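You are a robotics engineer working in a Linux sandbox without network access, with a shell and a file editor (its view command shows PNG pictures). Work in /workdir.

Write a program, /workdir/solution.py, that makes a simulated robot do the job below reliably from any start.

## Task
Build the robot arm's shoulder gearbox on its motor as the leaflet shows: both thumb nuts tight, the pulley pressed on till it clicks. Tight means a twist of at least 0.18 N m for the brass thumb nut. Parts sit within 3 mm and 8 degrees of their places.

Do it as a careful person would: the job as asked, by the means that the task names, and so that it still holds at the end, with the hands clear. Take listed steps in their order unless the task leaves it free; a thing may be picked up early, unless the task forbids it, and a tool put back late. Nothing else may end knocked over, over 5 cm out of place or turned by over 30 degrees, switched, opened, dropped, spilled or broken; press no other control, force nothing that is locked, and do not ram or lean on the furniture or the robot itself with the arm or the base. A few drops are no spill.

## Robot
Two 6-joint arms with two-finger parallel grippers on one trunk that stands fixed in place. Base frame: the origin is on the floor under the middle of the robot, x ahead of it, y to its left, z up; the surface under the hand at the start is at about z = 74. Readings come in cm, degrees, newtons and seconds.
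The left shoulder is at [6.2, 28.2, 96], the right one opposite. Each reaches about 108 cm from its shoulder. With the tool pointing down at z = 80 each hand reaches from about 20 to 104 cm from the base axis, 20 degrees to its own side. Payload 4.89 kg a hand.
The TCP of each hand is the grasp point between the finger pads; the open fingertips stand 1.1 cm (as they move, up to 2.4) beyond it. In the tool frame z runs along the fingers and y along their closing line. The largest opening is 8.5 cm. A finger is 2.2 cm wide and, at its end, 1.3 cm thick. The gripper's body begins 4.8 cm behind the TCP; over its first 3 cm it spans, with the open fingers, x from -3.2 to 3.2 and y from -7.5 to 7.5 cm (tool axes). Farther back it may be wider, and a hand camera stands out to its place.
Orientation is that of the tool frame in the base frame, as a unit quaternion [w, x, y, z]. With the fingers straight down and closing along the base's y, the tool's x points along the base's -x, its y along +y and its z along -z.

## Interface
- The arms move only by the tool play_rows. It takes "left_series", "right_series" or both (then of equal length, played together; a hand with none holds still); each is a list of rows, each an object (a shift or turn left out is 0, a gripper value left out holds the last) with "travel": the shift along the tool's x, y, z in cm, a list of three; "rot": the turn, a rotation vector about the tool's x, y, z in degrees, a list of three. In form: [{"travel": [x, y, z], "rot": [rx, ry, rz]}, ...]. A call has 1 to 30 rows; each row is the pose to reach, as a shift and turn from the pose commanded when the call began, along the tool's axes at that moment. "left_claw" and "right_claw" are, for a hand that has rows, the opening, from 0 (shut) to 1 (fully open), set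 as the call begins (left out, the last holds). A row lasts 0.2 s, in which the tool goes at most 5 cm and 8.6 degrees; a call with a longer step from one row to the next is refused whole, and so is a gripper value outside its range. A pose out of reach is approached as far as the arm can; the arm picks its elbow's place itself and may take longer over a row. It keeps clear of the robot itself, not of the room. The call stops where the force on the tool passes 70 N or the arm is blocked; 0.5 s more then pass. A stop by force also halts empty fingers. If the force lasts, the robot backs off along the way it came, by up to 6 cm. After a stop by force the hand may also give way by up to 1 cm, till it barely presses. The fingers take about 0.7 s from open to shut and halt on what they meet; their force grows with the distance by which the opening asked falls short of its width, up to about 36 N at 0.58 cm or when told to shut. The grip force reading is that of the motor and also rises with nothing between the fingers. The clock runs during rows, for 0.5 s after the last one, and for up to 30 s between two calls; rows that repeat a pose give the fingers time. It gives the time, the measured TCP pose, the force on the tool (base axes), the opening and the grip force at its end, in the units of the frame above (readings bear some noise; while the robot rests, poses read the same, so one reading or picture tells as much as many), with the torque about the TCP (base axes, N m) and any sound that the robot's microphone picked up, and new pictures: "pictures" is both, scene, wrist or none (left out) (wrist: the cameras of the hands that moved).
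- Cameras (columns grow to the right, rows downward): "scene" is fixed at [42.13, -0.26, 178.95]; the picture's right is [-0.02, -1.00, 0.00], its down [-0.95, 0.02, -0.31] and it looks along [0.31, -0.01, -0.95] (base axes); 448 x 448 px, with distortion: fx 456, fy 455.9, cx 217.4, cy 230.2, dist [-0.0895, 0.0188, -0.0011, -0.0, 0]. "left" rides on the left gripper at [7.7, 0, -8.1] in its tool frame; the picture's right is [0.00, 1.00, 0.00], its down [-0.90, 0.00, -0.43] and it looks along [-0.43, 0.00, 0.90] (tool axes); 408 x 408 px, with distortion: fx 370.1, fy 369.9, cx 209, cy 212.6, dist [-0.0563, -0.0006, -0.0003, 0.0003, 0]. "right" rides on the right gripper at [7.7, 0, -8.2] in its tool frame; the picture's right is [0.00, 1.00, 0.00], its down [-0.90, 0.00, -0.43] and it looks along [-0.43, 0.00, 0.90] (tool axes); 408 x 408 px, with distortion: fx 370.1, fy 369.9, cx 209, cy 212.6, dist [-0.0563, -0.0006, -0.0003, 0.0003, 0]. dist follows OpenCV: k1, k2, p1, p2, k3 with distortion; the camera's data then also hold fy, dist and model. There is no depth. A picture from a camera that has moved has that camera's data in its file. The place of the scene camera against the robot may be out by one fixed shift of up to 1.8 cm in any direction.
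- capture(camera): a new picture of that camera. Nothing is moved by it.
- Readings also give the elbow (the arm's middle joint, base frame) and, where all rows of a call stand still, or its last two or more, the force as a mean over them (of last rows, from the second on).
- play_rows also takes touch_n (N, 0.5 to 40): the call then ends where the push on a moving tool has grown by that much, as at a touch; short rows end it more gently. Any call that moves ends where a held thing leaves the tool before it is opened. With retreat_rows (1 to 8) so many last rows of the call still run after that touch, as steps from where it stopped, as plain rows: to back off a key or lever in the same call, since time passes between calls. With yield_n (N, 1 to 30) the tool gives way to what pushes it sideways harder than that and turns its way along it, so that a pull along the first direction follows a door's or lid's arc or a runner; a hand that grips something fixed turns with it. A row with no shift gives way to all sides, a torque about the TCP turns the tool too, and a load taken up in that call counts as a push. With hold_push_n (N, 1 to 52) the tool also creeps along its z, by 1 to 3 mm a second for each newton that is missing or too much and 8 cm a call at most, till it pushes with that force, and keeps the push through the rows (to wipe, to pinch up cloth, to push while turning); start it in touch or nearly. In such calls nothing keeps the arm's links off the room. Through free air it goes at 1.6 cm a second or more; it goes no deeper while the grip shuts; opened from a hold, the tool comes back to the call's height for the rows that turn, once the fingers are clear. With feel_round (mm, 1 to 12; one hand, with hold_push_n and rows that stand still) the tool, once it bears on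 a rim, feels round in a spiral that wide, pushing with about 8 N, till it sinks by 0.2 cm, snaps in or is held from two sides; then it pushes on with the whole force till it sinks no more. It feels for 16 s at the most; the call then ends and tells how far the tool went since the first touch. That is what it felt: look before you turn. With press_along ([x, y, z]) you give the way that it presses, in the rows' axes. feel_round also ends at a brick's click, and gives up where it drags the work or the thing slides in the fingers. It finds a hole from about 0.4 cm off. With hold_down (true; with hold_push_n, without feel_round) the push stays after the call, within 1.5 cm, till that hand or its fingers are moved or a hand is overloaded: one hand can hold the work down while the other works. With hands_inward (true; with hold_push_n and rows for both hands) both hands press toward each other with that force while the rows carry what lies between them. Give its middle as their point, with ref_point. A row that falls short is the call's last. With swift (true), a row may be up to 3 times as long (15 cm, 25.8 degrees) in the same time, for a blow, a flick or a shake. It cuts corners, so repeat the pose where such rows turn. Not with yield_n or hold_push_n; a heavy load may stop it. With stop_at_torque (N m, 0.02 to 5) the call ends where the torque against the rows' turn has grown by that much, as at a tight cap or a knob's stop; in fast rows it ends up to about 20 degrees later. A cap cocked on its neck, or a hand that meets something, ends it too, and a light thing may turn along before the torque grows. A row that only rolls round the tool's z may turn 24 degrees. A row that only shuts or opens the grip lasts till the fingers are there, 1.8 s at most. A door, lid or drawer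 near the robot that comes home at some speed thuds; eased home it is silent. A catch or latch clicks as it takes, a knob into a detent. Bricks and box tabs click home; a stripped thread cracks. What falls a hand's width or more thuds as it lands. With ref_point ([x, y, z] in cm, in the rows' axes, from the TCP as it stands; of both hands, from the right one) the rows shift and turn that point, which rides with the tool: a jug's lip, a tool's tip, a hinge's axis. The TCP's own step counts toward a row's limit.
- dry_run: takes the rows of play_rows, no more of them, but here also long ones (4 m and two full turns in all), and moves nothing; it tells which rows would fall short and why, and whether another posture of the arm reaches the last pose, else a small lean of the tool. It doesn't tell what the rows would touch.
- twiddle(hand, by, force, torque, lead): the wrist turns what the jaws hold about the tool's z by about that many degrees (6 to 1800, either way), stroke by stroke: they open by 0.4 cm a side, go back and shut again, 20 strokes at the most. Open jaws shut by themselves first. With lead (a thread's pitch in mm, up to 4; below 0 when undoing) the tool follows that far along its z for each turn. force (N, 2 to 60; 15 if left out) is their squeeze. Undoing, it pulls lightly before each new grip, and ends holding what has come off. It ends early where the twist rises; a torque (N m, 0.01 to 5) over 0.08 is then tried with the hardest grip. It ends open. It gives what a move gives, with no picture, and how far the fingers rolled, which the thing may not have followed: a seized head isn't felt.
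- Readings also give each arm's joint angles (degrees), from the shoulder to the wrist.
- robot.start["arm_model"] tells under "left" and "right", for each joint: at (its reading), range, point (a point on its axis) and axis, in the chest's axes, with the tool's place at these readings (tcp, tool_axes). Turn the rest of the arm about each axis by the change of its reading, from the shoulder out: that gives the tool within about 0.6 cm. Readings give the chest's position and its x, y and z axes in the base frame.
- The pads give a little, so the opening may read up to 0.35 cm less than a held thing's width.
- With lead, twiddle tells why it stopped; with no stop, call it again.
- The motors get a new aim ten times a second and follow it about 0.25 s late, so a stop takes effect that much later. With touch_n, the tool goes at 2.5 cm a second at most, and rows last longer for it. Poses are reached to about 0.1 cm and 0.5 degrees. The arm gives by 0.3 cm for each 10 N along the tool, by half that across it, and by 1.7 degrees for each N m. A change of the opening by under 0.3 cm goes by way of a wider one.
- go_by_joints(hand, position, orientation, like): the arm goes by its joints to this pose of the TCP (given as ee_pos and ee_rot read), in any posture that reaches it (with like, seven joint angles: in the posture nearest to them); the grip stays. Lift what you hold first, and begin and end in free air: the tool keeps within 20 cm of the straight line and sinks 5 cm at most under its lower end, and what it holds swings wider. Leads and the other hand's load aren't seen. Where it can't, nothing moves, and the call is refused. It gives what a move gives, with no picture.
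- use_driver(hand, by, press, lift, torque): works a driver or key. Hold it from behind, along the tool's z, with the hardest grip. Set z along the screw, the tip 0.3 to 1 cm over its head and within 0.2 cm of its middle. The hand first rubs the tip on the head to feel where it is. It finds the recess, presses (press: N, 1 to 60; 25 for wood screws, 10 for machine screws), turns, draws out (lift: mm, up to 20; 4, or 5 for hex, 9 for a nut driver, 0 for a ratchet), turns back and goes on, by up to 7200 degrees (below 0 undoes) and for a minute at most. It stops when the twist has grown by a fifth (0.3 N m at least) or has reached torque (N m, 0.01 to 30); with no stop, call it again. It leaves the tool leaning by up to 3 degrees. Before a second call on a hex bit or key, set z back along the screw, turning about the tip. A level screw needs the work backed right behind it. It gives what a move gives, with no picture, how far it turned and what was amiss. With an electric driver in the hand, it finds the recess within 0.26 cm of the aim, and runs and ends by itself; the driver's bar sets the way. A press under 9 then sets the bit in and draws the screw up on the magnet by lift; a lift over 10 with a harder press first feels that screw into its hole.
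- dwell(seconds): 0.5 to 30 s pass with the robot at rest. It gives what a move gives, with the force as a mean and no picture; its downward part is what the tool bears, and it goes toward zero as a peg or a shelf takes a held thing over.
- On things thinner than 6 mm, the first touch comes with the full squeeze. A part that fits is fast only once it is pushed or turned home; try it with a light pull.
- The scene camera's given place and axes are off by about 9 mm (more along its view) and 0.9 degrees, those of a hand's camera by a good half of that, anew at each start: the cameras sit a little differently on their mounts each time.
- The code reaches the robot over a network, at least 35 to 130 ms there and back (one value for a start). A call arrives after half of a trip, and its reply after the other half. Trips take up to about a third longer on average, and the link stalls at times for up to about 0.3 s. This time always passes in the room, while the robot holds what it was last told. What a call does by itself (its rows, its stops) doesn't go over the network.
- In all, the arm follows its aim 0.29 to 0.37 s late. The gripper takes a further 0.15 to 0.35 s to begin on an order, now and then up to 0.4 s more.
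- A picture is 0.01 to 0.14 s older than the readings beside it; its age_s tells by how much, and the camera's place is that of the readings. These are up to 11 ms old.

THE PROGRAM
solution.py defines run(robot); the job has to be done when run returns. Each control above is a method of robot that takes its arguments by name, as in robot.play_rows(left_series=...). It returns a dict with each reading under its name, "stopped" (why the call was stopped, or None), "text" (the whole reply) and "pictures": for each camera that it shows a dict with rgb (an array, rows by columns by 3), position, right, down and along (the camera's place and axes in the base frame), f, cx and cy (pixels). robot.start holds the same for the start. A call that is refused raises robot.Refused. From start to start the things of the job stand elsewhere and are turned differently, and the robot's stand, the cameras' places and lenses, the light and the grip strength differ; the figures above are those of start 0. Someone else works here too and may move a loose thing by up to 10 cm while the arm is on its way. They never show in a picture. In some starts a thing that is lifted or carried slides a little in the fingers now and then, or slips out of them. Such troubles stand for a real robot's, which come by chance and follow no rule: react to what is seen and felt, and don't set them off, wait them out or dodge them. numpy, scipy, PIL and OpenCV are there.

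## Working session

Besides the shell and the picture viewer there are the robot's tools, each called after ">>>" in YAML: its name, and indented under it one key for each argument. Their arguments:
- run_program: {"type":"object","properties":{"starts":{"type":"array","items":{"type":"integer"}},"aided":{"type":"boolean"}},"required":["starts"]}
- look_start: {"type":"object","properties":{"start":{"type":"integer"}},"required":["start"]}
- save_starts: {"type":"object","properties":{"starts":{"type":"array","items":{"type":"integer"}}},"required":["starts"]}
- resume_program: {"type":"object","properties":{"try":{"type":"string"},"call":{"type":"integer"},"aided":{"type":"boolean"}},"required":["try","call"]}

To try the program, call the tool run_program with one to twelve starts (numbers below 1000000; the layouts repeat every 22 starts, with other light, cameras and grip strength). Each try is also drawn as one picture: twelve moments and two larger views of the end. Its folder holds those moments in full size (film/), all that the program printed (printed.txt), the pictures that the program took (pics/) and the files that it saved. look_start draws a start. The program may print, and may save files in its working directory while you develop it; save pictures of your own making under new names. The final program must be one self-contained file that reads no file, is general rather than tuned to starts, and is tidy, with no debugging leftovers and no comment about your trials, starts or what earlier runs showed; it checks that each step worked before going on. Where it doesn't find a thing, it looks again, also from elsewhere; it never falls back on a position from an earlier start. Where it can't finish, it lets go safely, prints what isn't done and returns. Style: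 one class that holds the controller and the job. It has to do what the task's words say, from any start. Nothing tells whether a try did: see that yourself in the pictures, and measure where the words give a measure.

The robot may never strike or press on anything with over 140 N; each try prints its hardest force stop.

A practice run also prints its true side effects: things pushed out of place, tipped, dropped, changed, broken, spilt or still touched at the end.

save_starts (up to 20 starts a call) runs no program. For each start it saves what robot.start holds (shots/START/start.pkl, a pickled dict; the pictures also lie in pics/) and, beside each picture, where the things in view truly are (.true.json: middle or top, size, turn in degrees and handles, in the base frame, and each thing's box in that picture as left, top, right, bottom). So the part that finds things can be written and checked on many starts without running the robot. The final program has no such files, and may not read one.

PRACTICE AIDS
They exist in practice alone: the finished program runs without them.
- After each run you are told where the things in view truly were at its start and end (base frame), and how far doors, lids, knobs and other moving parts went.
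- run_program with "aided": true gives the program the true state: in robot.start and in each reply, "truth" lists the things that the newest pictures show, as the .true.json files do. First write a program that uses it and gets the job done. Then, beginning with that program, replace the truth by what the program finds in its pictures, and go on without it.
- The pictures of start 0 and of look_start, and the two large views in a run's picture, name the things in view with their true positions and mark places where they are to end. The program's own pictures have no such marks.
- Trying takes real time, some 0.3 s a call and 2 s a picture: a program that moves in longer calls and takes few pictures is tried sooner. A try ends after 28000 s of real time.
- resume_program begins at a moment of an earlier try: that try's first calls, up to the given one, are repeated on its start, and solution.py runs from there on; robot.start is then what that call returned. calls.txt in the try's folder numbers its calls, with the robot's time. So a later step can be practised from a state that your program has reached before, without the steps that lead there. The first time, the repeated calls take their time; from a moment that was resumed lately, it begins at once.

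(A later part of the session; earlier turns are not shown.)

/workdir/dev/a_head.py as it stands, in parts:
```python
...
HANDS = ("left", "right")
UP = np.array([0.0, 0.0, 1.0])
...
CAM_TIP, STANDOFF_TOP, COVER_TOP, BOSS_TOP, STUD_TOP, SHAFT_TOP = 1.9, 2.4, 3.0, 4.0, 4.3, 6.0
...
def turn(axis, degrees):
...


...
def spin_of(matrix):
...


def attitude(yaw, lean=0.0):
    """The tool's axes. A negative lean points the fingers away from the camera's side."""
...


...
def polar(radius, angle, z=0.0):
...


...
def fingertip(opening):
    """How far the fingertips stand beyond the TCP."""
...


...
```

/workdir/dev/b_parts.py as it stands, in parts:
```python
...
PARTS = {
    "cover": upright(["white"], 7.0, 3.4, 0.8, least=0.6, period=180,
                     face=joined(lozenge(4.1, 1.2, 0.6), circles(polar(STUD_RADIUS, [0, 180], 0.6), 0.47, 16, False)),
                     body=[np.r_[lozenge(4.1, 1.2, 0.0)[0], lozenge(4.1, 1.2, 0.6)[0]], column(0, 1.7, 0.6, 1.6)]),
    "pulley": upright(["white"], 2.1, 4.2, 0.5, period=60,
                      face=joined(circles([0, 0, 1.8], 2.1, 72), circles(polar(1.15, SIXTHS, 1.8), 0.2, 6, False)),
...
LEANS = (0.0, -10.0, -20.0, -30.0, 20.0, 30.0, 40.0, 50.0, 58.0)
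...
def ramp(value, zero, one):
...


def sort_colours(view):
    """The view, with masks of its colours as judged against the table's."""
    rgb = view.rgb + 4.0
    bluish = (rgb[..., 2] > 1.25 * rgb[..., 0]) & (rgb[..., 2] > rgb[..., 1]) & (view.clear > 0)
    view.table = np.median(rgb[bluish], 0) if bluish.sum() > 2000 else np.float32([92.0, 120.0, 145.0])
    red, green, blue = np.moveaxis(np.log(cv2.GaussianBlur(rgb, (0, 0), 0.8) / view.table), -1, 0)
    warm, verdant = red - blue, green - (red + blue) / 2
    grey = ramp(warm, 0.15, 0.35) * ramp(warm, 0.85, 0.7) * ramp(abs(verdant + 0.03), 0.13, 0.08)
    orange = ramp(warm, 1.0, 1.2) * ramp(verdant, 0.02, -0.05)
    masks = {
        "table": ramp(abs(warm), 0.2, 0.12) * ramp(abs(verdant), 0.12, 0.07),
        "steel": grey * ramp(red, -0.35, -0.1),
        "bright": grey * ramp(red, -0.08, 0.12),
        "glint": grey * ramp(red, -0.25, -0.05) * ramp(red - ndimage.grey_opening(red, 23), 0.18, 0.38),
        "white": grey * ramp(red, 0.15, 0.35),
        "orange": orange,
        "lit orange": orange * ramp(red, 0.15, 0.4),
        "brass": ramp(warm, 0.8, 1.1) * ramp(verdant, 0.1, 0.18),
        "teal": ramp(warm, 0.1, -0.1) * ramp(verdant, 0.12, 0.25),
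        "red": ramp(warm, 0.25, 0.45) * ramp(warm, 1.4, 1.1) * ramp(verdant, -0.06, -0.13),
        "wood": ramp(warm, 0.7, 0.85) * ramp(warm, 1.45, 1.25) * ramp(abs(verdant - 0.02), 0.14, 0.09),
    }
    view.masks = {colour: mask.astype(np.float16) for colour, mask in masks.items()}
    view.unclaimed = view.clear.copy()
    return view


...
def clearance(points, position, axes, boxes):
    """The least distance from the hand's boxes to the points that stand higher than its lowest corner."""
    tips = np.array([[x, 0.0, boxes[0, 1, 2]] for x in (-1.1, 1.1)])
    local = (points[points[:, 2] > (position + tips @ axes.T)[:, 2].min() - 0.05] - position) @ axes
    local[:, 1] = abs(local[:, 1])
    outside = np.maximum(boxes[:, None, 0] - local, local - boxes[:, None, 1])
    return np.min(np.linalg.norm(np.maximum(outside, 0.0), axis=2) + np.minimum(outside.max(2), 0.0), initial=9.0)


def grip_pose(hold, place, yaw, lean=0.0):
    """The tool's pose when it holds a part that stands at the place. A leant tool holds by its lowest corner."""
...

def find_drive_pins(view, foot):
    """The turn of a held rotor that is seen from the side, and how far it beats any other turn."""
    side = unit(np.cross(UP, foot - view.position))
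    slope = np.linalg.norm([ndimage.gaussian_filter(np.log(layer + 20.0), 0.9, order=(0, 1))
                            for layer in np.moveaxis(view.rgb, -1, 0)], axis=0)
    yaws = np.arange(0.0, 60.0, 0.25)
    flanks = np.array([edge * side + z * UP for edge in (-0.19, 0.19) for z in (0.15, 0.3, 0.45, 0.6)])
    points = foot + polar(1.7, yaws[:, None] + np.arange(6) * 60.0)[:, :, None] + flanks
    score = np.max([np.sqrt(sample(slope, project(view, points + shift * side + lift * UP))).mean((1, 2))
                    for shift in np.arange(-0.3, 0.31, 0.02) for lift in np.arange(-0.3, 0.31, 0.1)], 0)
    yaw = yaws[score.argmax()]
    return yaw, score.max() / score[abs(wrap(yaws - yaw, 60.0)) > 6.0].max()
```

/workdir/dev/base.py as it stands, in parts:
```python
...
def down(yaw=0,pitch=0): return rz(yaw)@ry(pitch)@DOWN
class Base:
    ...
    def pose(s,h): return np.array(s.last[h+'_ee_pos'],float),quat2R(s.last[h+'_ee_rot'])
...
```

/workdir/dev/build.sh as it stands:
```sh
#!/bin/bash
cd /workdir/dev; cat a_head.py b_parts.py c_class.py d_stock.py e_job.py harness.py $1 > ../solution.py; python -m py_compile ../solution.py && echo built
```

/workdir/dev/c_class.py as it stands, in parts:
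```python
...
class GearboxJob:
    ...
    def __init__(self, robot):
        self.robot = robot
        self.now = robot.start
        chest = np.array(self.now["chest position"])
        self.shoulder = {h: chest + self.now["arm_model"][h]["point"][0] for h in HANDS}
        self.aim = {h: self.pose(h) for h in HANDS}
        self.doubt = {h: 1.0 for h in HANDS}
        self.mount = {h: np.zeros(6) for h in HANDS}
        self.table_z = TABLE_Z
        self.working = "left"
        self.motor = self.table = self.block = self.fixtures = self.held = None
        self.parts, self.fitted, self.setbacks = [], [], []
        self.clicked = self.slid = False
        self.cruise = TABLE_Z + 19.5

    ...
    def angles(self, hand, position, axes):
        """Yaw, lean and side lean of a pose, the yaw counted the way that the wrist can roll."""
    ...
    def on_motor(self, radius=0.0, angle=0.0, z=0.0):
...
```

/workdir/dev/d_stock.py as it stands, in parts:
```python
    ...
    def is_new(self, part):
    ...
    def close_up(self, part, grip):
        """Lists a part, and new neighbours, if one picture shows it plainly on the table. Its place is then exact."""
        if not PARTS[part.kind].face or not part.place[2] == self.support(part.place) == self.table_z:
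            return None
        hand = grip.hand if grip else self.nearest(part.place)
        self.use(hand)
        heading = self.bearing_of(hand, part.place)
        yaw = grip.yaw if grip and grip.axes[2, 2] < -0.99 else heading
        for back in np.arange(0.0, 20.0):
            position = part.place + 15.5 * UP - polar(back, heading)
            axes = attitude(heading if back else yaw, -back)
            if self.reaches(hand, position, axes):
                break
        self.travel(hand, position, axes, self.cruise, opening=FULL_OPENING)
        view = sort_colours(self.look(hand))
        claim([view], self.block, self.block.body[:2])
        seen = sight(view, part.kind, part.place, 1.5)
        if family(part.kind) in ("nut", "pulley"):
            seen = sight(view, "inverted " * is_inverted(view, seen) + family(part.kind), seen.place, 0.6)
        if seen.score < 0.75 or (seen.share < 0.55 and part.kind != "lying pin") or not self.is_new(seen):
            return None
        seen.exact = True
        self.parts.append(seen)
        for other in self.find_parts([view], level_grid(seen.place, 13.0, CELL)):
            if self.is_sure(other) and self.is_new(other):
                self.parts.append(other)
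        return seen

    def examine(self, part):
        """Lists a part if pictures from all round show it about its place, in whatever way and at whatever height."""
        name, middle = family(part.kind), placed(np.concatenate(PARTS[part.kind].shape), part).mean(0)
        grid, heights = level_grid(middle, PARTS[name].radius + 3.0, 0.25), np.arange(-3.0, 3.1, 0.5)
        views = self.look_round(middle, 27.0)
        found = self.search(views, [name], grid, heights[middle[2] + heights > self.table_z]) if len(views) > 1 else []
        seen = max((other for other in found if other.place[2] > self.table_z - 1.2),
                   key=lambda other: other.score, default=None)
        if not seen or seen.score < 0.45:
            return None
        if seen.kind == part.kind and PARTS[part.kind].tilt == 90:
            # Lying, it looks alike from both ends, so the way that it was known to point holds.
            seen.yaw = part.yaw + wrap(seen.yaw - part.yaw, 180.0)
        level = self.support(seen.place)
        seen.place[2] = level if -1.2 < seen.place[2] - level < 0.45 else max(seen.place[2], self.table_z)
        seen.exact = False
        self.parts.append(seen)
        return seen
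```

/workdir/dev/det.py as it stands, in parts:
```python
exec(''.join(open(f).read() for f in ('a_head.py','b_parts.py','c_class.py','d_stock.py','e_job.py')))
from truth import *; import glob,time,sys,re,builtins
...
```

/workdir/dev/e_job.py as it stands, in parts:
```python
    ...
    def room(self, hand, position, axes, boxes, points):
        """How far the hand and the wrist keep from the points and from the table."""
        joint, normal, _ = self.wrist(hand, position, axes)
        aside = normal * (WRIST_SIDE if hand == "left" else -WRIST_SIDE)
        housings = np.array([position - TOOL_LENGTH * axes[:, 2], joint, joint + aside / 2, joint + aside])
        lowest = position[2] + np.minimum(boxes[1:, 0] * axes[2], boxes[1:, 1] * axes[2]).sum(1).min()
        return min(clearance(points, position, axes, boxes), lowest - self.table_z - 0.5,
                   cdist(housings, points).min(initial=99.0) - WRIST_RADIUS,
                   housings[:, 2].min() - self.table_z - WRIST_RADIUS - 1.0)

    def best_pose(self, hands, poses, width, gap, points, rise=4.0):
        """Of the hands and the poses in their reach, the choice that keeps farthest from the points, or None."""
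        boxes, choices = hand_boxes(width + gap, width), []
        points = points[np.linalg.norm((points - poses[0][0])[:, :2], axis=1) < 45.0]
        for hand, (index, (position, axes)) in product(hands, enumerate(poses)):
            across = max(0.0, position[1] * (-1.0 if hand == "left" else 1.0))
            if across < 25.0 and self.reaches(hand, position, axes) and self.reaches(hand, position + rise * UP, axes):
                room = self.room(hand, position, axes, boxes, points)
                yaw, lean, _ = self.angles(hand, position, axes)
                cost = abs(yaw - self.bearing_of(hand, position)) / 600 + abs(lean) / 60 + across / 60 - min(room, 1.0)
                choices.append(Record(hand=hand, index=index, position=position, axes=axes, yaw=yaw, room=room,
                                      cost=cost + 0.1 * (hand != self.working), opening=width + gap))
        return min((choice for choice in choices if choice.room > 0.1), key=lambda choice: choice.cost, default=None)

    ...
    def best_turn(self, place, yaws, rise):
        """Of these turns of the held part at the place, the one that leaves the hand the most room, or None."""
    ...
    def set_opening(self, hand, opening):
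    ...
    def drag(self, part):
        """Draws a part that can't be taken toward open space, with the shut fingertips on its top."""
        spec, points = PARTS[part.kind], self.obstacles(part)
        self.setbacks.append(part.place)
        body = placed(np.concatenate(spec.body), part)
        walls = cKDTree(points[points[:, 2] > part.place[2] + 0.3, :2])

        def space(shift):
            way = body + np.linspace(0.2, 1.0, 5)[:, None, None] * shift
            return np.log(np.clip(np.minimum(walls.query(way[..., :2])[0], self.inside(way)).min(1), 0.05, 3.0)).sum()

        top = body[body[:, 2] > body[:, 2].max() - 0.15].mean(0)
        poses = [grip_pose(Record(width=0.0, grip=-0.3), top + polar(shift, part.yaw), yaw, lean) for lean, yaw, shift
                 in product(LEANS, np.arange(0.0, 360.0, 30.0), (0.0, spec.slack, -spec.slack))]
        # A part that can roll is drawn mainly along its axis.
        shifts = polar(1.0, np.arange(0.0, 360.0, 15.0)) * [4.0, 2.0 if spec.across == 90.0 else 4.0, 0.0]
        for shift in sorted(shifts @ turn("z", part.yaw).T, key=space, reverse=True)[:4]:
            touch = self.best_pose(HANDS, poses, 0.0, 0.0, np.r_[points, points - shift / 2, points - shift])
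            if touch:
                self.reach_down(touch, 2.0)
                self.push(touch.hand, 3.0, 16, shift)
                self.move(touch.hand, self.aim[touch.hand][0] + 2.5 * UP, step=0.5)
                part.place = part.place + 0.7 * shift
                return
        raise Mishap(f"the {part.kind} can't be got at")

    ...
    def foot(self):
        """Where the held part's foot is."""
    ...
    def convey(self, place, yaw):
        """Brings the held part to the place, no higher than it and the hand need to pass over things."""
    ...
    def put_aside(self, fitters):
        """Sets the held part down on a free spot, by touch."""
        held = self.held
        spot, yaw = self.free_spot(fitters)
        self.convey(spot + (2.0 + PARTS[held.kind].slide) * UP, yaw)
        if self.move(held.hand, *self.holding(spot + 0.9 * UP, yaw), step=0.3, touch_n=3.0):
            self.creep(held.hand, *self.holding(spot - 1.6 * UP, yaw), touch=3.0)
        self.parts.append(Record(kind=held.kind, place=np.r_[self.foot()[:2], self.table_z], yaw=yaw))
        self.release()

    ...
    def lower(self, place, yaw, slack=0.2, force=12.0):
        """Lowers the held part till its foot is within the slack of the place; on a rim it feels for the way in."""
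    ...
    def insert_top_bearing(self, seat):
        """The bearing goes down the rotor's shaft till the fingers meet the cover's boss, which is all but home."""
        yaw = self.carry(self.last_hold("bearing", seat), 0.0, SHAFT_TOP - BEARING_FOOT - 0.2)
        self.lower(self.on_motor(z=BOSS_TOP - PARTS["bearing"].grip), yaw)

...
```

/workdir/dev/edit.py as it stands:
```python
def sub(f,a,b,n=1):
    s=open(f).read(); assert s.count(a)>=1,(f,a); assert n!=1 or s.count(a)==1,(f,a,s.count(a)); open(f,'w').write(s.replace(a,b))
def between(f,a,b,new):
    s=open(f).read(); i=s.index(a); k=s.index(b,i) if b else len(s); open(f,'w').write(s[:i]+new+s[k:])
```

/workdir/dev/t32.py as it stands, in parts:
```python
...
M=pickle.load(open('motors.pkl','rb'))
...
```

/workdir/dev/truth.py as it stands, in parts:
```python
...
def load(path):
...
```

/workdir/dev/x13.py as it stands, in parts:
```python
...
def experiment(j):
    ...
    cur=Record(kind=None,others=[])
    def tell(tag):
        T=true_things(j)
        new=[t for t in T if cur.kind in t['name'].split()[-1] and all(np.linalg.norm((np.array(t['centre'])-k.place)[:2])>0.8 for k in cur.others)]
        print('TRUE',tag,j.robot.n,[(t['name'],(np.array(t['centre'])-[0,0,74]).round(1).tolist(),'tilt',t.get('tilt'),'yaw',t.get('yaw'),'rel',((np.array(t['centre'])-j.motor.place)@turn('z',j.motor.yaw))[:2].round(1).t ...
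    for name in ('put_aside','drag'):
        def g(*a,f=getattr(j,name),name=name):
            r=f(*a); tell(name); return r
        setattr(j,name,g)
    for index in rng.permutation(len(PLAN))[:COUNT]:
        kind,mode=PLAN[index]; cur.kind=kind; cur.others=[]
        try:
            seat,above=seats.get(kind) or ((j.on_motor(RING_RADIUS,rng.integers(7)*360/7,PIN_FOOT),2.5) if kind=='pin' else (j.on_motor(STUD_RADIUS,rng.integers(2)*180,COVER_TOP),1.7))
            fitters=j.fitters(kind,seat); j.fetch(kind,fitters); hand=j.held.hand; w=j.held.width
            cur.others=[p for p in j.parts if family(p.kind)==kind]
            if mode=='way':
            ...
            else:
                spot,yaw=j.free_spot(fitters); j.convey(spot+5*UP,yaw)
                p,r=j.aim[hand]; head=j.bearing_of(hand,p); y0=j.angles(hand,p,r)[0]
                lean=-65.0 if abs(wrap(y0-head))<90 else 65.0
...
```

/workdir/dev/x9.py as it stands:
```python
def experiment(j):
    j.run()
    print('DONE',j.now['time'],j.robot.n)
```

```bash
cd /workdir/dev; for s in 235 243; do grep -n -B22 -A8 "bearing did not go" ../runs/034_start$s/out.txt | cut -c1-330; echo; done; for f in ../runs/03[014]_*/out.txt; do grep "lowered.*bearing" $f | tail -1; done | awk '{print $4,$5,$6,$7}' | tr -d '[]' | awk '{printf "%s ", $3}'
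```

```text
174-in hand 594 nut [74.05 -1.5  73.97] [-0.    0.03  0.  ] -0.0 0.88 0.38
175-gripped 595 2.79 [ 0.13 -0.    2.72] 40.6
176-in hand 597 nut [86.11 10.72 86.52] [-0.18  0.05  0.  ] -0.0 0.88 0.21
177-   #602 t=1231.4 play_rows l {'touch_n': 6.0} pos=[86.11, 10.81, 86.79] F=[1.4, -2.0, -0.7] w=2.79 | stopped in row 3 (left hand): TOUCH
178-lowered 602 nut [-0.02  0.02 -0.05] [ 1.4 -2.  -0.7] [ 0.11 -0.11 -0.  ]
179-   #603 t=1296.7 twiddle l {'hand': 'left', 'by': 1440.0, 'lead': 1.25, 'torque': 0.3} pos=[86.04, 10.72, 86.49] F=[-0.4, 0.4, 0.2] w=4.19 | fingers rolled: 1060.0 strokes: 7
180-   #605 t=1361.7 twiddle l {'hand': 'left', 'by': 1440.0, 'lead': 1.25, 'torque': 0.3} pos=[86.03, 10.85, 86.28] F=[-0.1, 0.6, 0.8] w=4.19 | fingers rolled: 900.0 strokes: 6
181-   #607 t=1398.3 twiddle l {'hand': 'left', 'by': 559.9999999999999, 'lead': 1.25, 'torque': 0.3} pos=[86.0, 10.83, 86.1] F=[-0.4, -1.4, 0.4] w=4.1 | fingers rolled: 227.0 strokes: 4 stopped: the twist at the wrist rose to the torque asked for
182-release 607 nut [85.87 10.77 83.38]
183-inspect 612 nut [86.01 10.79 83.37] [-0.03  0.01  0.  ] 0.0 1.0 0.92
184-FITTED nut 13 1404.8
185-locate 616 bearing [ 72.5  -11.25  73.97] [-0.03  0.06  0.  ] 0.0 0.96 0.97
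186-pick 616 1410.5 bearing [ 72.48 -11.19  73.97] left 0 [-20.   0.   0.] 1.2
187-in hand 623 bearing [ 72.48 -11.17  73.97] [ 0.01 -0.    0.  ] -0.0 0.87 0.94
188-gripped 624 1.99 [ 0.04 -0.    2.74] 40.5
189-in hand 626 bearing [85.95  5.03 88.44] [0.03 0.   0.  ] 0.0 0.72 0.81
190-   #636 t=1442.8 play_rows l {'touch_n': 8.0} pos=[86.04, 4.96, 86.87] F=[-0.7, 0.1, 1.0] w=1.99 | stopped in row 3 (left hand): TOUCH
191-   #637 t=1448.9 play_rows l {'hold_push_n': 12.0, 'feel_round': 2.0} pos=[85.95, 4.99, 86.88] F=[1.4, -1.3, 1.1] w=1.99 | the left tool went since the first touch: [-0.11, 0.04, 0.0] stopped in row 3 (left hand): it sank and bears again, or is held from two sides; the commanded pose is now the measured one
192-   #641 t=1453.9 play_rows l {'touch_n': 8.0} pos=[86.09, 4.98, 86.88] F=[-0.2, -0.4, 0.6] w=1.99 | stopped in row 3 (left hand): TOUCH
193-   #642 t=1460.5 play_rows l {'hold_push_n': 12.0, 'feel_round': 3.0} pos=[85.97, 4.98, 86.86] F=[1.4, 0.5, 1.3] w=1.99 | the left tool went since the first touch: [-0.12, 0.02, 0.0] stopped in row 3 (left hand): it sank and bears again, or is held from two sides; the commanded pose is now the measured one
194-   #645 t=1464.5 play_rows l {'touch_n': 8.0} pos=[86.07, 5.0, 86.89] F=[-0.8, -0.5, 0.4] w=1.99 | stopped in row 3 (left hand): TOUCH
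195-   #646 t=1471.6 play_rows l {'hold_push_n': 12.0, 'feel_round': 4.0} pos=[86.11, 4.95, 86.88] F=[-1.2, 0.1, 1.9] w=1.99 | the left tool went since the first touch: [0.09, -0.07, 0.01] stopped in row 3 (left hand): it sank and bears again, or is held from two sides; the commanded pose is now the measured one
196:Trouble: the bearing did not go into its seat.
197-put_aside 648 bearing [86.08  5.05 86.66]
198-   #653 t=1484.7 play_rows l {'touch_n': 3.0} pos=[74.14, 4.43, 76.71] F=[-0.2, 0.5, 1.0] w=1.99 | stopped in row 3 (left hand): TOUCH
199-release 653 bearing [74.07  4.45 73.97]
200-put down 655 [('bearing', [74.1, 4.4, 0.0], 0.0)]
201-locate 659 bearing [74.07  4.45 73.97] [0.03 0.02 0.  ] -0.0 0.96 1.0
202-pick 659 1493.0 bearing [74.1   4.47 73.97] left 0 [-20.   0.   0.] 2.46
203-in hand 666 bearing [74.13  4.56 73.97] [-0.02  0.    0.  ] 0.0 0.9 0.72
204-gripped 667 1.98 [ 0.05 -0.    2.91] 40.9

165-in hand 557 nut [ 94.5  -20.96  73.96] [ 0.01 -0.02  0.  ] 0.0 0.81 0.46
166-gripped 558 2.72 [-0.   -0.    2.81] 41.4
167-in hand 560 nut [81.08  5.63 86.73] [-0.01 -0.02  0.  ] 0.0 0.8 0.21
168-   #567 t=1189.5 play_rows r {'touch_n': 6.0} pos=[80.99, 5.75, 86.89] F=[0.4, -1.1, 0.6] w=2.68 | stopped in row 3 (right hand): TOUCH
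169-lowered 567 nut [ 0.01 -0.07 -0.03] [ 0.4 -1.1  0.6] [29.55 -0.05 -0.25]
170-   #568 t=1257.5 twiddle r {'hand': 'right', 'by': 1440.0, 'lead': 1.25, 'torque': 0.3} pos=[81.02, 5.8, 86.6] F=[0.0, 0.1, 0.1] w=4.11 | fingers rolled: 1060.0 strokes: 7
171-   #570 t=1323.6 twiddle r {'hand': 'right', 'by': 1440.0, 'lead': 1.25, 'torque': 0.3} pos=[81.02, 5.76, 86.36] F=[-0.9, 0.1, 0.3] w=4.11 | fingers rolled: 900.0 strokes: 6
172-   #572 t=1360.5 twiddle r {'hand': 'right', 'by': 559.9999999999999, 'lead': 1.25, 'torque': 0.3} pos=[81.05, 5.78, 86.23] F=[-0.2, -0.8, 0.0] w=4.11 | fingers rolled: 200.0 strokes: 4 stopped: the twist at the wrist rose to the torque asked for
173-release 572 nut [81.08  5.78 83.42]
174-inspect 577 nut [80.99  5.81 83.36] [-0.02 -0.04  0.  ] -0.0 1.0 0.88
175-FITTED nut 13 1367.6
176-locate 582 bearing [90.73 24.01 73.96] [-0.05 -0.    0.  ] -0.0 0.99 1.0
177-pick 582 1379.5 bearing [90.68 24.   73.96] left 0 [-0.  0.  0.] 4.05
178-in hand 589 bearing [90.68 24.03 73.96] [-0.03  0.    0.  ] 0.0 0.77 0.61
179-gripped 590 1.97 [-0.08 -0.    2.76] 40.4
180-in hand 592 bearing [80.97 -0.04 88.31] [-0.02  0.02  0.  ] 0.0 0.72 0.69
181-   #601 t=1413.0 play_rows l {'touch_n': 8.0} pos=[80.85, -0.05, 86.86] F=[-3.1, -2.6, 0.8] w=1.97 | stopped in row 3 (left hand): TOUCH
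182-   #602 t=1419.0 play_rows l {'hold_push_n': 12.0, 'feel_round': 2.0} pos=[80.72, -0.01, 86.88] F=[0.7, -1.0, 0.8] w=1.97 | the left tool went since the first touch: [-0.17, 0.01, 0.01] stopped in row 3 (left hand): it sank and bears again, or is held from two sides; the commanded pose is now the measured one
183-   #606 t=1424.4 play_rows l {'touch_n': 8.0} pos=[80.84, -0.02, 86.88] F=[-1.4, -0.3, 1.0] w=1.97 | stopped in row 3 (left hand): TOUCH
184-   #607 t=1441.8 play_rows l {'hold_push_n': 12.0, 'feel_round': 3.0} pos=[80.88, -0.05, 86.88] F=[-6.5, 0.8, 7.5] w=1.96 | the left tool went since the first touch: [0.06, -0.04, 0.01]
185-   #610 t=1446.2 play_rows l {'touch_n': 8.0} pos=[80.88, -0.04, 86.87] F=[-4.7, -0.2, 2.2] w=1.96 | stopped in row 3 (left hand): TOUCH
186-   #611 t=1452.8 play_rows l {'hold_push_n': 12.0, 'feel_round': 4.0} pos=[80.75, -0.08, 86.9] F=[0.6, -0.1, 1.5] w=1.96 | the left tool went since the first touch: [-0.12, -0.05, 0.02] stopped in row 3 (left hand): it sank and bears again, or is held from two sides; the commanded pose is now the measured one
187:Trouble: the bearing did not go into its seat.
188-put_aside 613 bearing [80.94 -0.17 86.53]
189-   #617 t=1465.4 play_rows l {'touch_n': 3.0} pos=[68.93, 0.06, 76.72] F=[0.0, 0.2, 1.0] w=1.96 | stopped in row 3 (left hand): TOUCH
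190-release 617 bearing [68.99  0.04 73.96]
191-put down 619 [('bearing', [69.0, 0.0, 0.0], 0.0)]
192-locate 623 bearing [68.99  0.04 73.96] [-0.05  0.01  0.  ] -0.0 0.99 1.0
193-pick 623 1474.5 bearing [68.94  0.05 73.96] left 0 [-20.   0.   0.] 2.48
194-in hand 630 bearing [68.94  0.03 73.95] [ 0.09 -0.05  0.  ] -0.0 0.67 0.58
195-gripped 631 1.96 [0.13 0.   2.83] 40.7

-0.05 0. 0.02 0.03 0.13 0.11 0.06 0. 0.12 0.1 0.12 0.19 0.09 0.14 0.13 0.08 0.02 0.09 -0. 0.04 0.01 -0.03 0.11 0.1 0.07 0.15 0.05 0.1 0.08 -0.01 0.09 0.07 0.07 0. 0.03 0.18 
```

```bash
cd /workdir/dev; mkdir -p good2; cp a_head.py b_parts.py c_class.py d_stock.py e_job.py good2/; cat > /tmp/e1.py <<'E'
import sys; sys.path.insert(0,'/workdir/dev')
from edit import *
sub('b_parts.py','"brass": ramp(warm, 0.8, 1.1) * ramp(verdant, 0.1, 0.18),','"brass": ramp(warm, 0.5, 0.8) * ramp(verdant, 0.1, 0.18),')
sub('b_parts.py','''    tips = np.array([[x, 0.0, boxes[0, 1, 2]] for x in (-1.1, 1.1)])
''','''    tips = boxes[0, 1] * [[1, 1, 1], [1, -1, 1], [-1, 1, 1], [-1, -1, 1]]
''')
sub('b_parts.py','''def find_drive_pins(''','''def touch_pose(point, yaw, lean, side):
    """The tool's pose, leant sideways too, in which the lowest part of the shut fingertips is at the point."""
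    axes = attitude(yaw, lean) @ turn("x", side)
    return point - axes @ np.r_[np.clip(-2.0 * axes[2, :2], -1.0, 1.0) * [1.0, 1.2], fingertip(0.0)], axes


def find_drive_pins(''')
sub('d_stock.py','''        if seen.score < 0.75 or (seen.share < 0.55 and part.kind != "lying pin") or not self.is_new(seen):
''','''        plain = seen.score > 0.75 and (seen.share > 0.55 or part.kind == "lying pin")
        if not (plain or (seen.score > 0.1 and seen.share > 0.92)) or not self.is_new(seen):
''')
sub('e_job.py','''        lowest = position[2] + np.minimum(boxes[1:, 0] * axes[2], boxes[1:, 1] * axes[2]).sum(1).min()
''','''        slopes = np.array([axes[2, 0], -abs(axes[2, 1]), axes[2, 2]])
        lowest = position[2] + (boxes[1:] * slopes).min(1).sum(1).min()
''')
sub('e_job.py','''        poses = [grip_pose(Record(width=0.0, grip=-0.3), top + polar(shift, part.yaw), yaw, lean) for lean, yaw, shift
                 in product(LEANS, np.arange(0.0, 360.0, 30.0), (0.0, spec.slack, -spec.slack))]
        # A part that can roll is drawn mainly along its axis.
        shifts = polar(1.0, np.arange(0.0, 360.0, 15.0)) * [4.0, 2.0 if spec.across == 90.0 else 4.0, 0.0]
        for shift in sorted(shifts @ turn("z", part.yaw).T, key=space, reverse=True)[:4]:
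            touch = self.best_pose(HANDS, poses, 0.0, 0.0, np.r_[points, points - shift / 2, points - shift])
''','''        outward = np.degrees(np.arctan2(*(top - self.motor.place)[1::-1]))
        spots = top - 0.3 * UP + polar([0.0, spec.slack, -spec.slack], part.yaw if spec.across == 90.0 else outward)
        # A part that can roll is drawn mainly along its axis.
        shifts = polar(1.0, np.arange(0.0, 360.0, 15.0)) * [4.0, 2.0 if spec.across == 90.0 else 4.0, 0.0]
        shifts = sorted(shifts @ turn("z", part.yaw).T, key=space, reverse=True)[:4]
        for (step, sides), shift in product(((30.0, [0.0]), (15.0, [0.0, -20.0, 20.0, -38.0, 38.0])), shifts):
            poses = [touch_pose(*way) for way in product(spots, np.arange(0.0, 360.0, step), LEANS, sides)]
            touch = self.best_pose(HANDS, poses, 0.0, 0.0, np.r_[points, points - shift / 2, points - shift])
''')
sub('e_job.py','''        self.lower(self.on_motor(z=BOSS_TOP - PARTS["bearing"].grip), yaw)''','''        self.lower(self.on_motor(z=BOSS_TOP - PARTS["bearing"].grip), yaw, 0.35)''')
E
python /tmp/e1.py; cat > t33.py <<'E'
exec(open('t32.py').read().split("if __name__")[0])
C,R=pickle.load(open('/tmp/cover.pkl','rb'))
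C=[(16,'nut',np.array([6.85,0.2,0]),0.0)]+[c for c,r in zip(C,R) if r[0]=='none'][:int(sys.argv[1])]
from multiprocessing import Pool
with Pool(2) as P: Q=P.map(study,C,1)
for c,q in zip(C,Q): print(M[c[0]][0][:2].round(),c[1],c[2].round(1),round(c[3]),q)
E
time OMP_NUM_THREADS=1 python t33.py 5
```

```text
[86.  5.] nut [6.8 0.2 0. ] 0 ('drag', 25.667532205581665, ('left', array([-165.,    0.,   20.]), np.float64(0.76)))
[81. 10.] lying rotor [2.1 5.5 1. ] 329 ('none', 66.11736369132996, None)
[86. 10.] lying nut [ 0.5 -4.6  1. ] 260 ('none', 72.3915114402771, None)
[81. -0.] pulley [0.6 6.9 1. ] 179 ('none', 97.45813298225403, None)
[86. 10.] pulley [5.2 0.3 1. ] 6 ('drag', 18.202738285064697, ('left', array([ -0.,   0., -38.]), np.float64(0.26)))
[81. -0.] bearing [ 4.2 -1.   1. ] 114 ('none', 56.894545555114746, None)
real	2m54.495s
user	5m34.045s
sys	0m0.361s
```

```bash
cd /workdir/dev; cat > /tmp/e1.py <<'E'
import sys; sys.path.insert(0,'/workdir/dev')
from edit import *
sub('c_class.py','self.fixtures = self.held = None','self.fixtures = self.held = self.set_down = None')
sub('e_job.py','''        self.parts.append(Record(kind=held.kind, place=np.r_[self.foot()[:2], self.table_z], yaw=yaw))
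''','''        self.set_down = Record(kind=held.kind, place=np.r_[self.foot()[:2], self.table_z], yaw=yaw)
        self.parts.append(self.set_down)
''')
sub('d_stock.py','''        seen.exact = False
''','''        seen.exact = part is self.set_down and seen.kind == part.kind and np.linalg.norm(seen.place - part.place) < 0.4
''')
sub('d_stock.py','''        """Lists a part if pictures from all round show it about its place, in whatever way and at whatever height."""
''','''        """Lists a part if pictures from all round show it about its place, in whatever way and at whatever height.
        That place is only rough, unless the part stands just as it was set down."""
''')
sub('e_job.py','''                room = self.room(hand, position, axes, boxes, points)
                yaw, lean, _ = self.angles(hand, position, axes)
''','''                if self.room(hand, position, axes, boxes, points[::12]) <= 0.1:
                    continue
                room = self.room(hand, position, axes, boxes, points)
                yaw, lean, _ = self.angles(hand, position, axes)
''')
E
python /tmp/e1.py; OMP_NUM_THREADS=1 python t33.py 3; ./build.sh x9.py
```

```text
[86.  5.] nut [6.8 0.2 0. ] 0 ('drag', 5.9503045082092285, ('left', array([-165.,    0.,   20.]), np.float64(0.76)))
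[81. 10.] lying rotor [2.1 5.5 1. ] 329 ('none', 17.592012405395508, None)
[86. 10.] lying nut [ 0.5 -4.6  1. ] 260 ('none', 19.77257752418518, None)
[81. -0.] pulley [0.6 6.9 1. ] 179 ('none', 23.35198664665222, None)
built
```

```bash
cd /workdir/dev; python - <<'E'
s=open('x13.py').read()
s="PLAN=[('nut','near'),('nut','near'),('pin','near'),('pin','near'),('pin','near'),('bearing','near'),('pulley','near'),('rotor','near')]\n"+s
s=s.replace("""            else:
                spot,yaw=j.free_spot""","""            elif mode=='near':
                for _ in range(30):
                    a=rng.uniform(-75,75); spot=j.motor.place+polar(rng.uniform(5.5,8.0)+abs(a)/40+PARTS[kind].radius-0.6,a,rng.uniform(1.0,3.0))
                    yaw=j.best_turn(spot,np.arange(0,360,10.),0.0)
                    if yaw is not None: break
                j.convey(spot,yaw); j.held=None; j.set_opening(hand,w+1.0)
            else:
                spot,yaw=j.free_spot""")
s=s.replace("setattr(j,name,g)\n","""setattr(j,name,g)
    rd=j.reach_down
    def rd2(g,a):
        r=rd(g,a); print('reach',j.robot.n,g.hand,j.angles(g.hand,g.position,g.axes),g.room,'short',r,'err',j.pose(g.hand)[0]-g.position,spin_of(j.pose(g.hand)[1].T@g.axes)); return r
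    j.reach_down=rd2
""")
open('x15.py','w').write(s)
E
./build.sh x15.py; tail -3 x15.py
```

```text
built
    for h in HANDS: j.park(h)
    print('DONE',j.now['time'],j.robot.n)
COUNT=4
```

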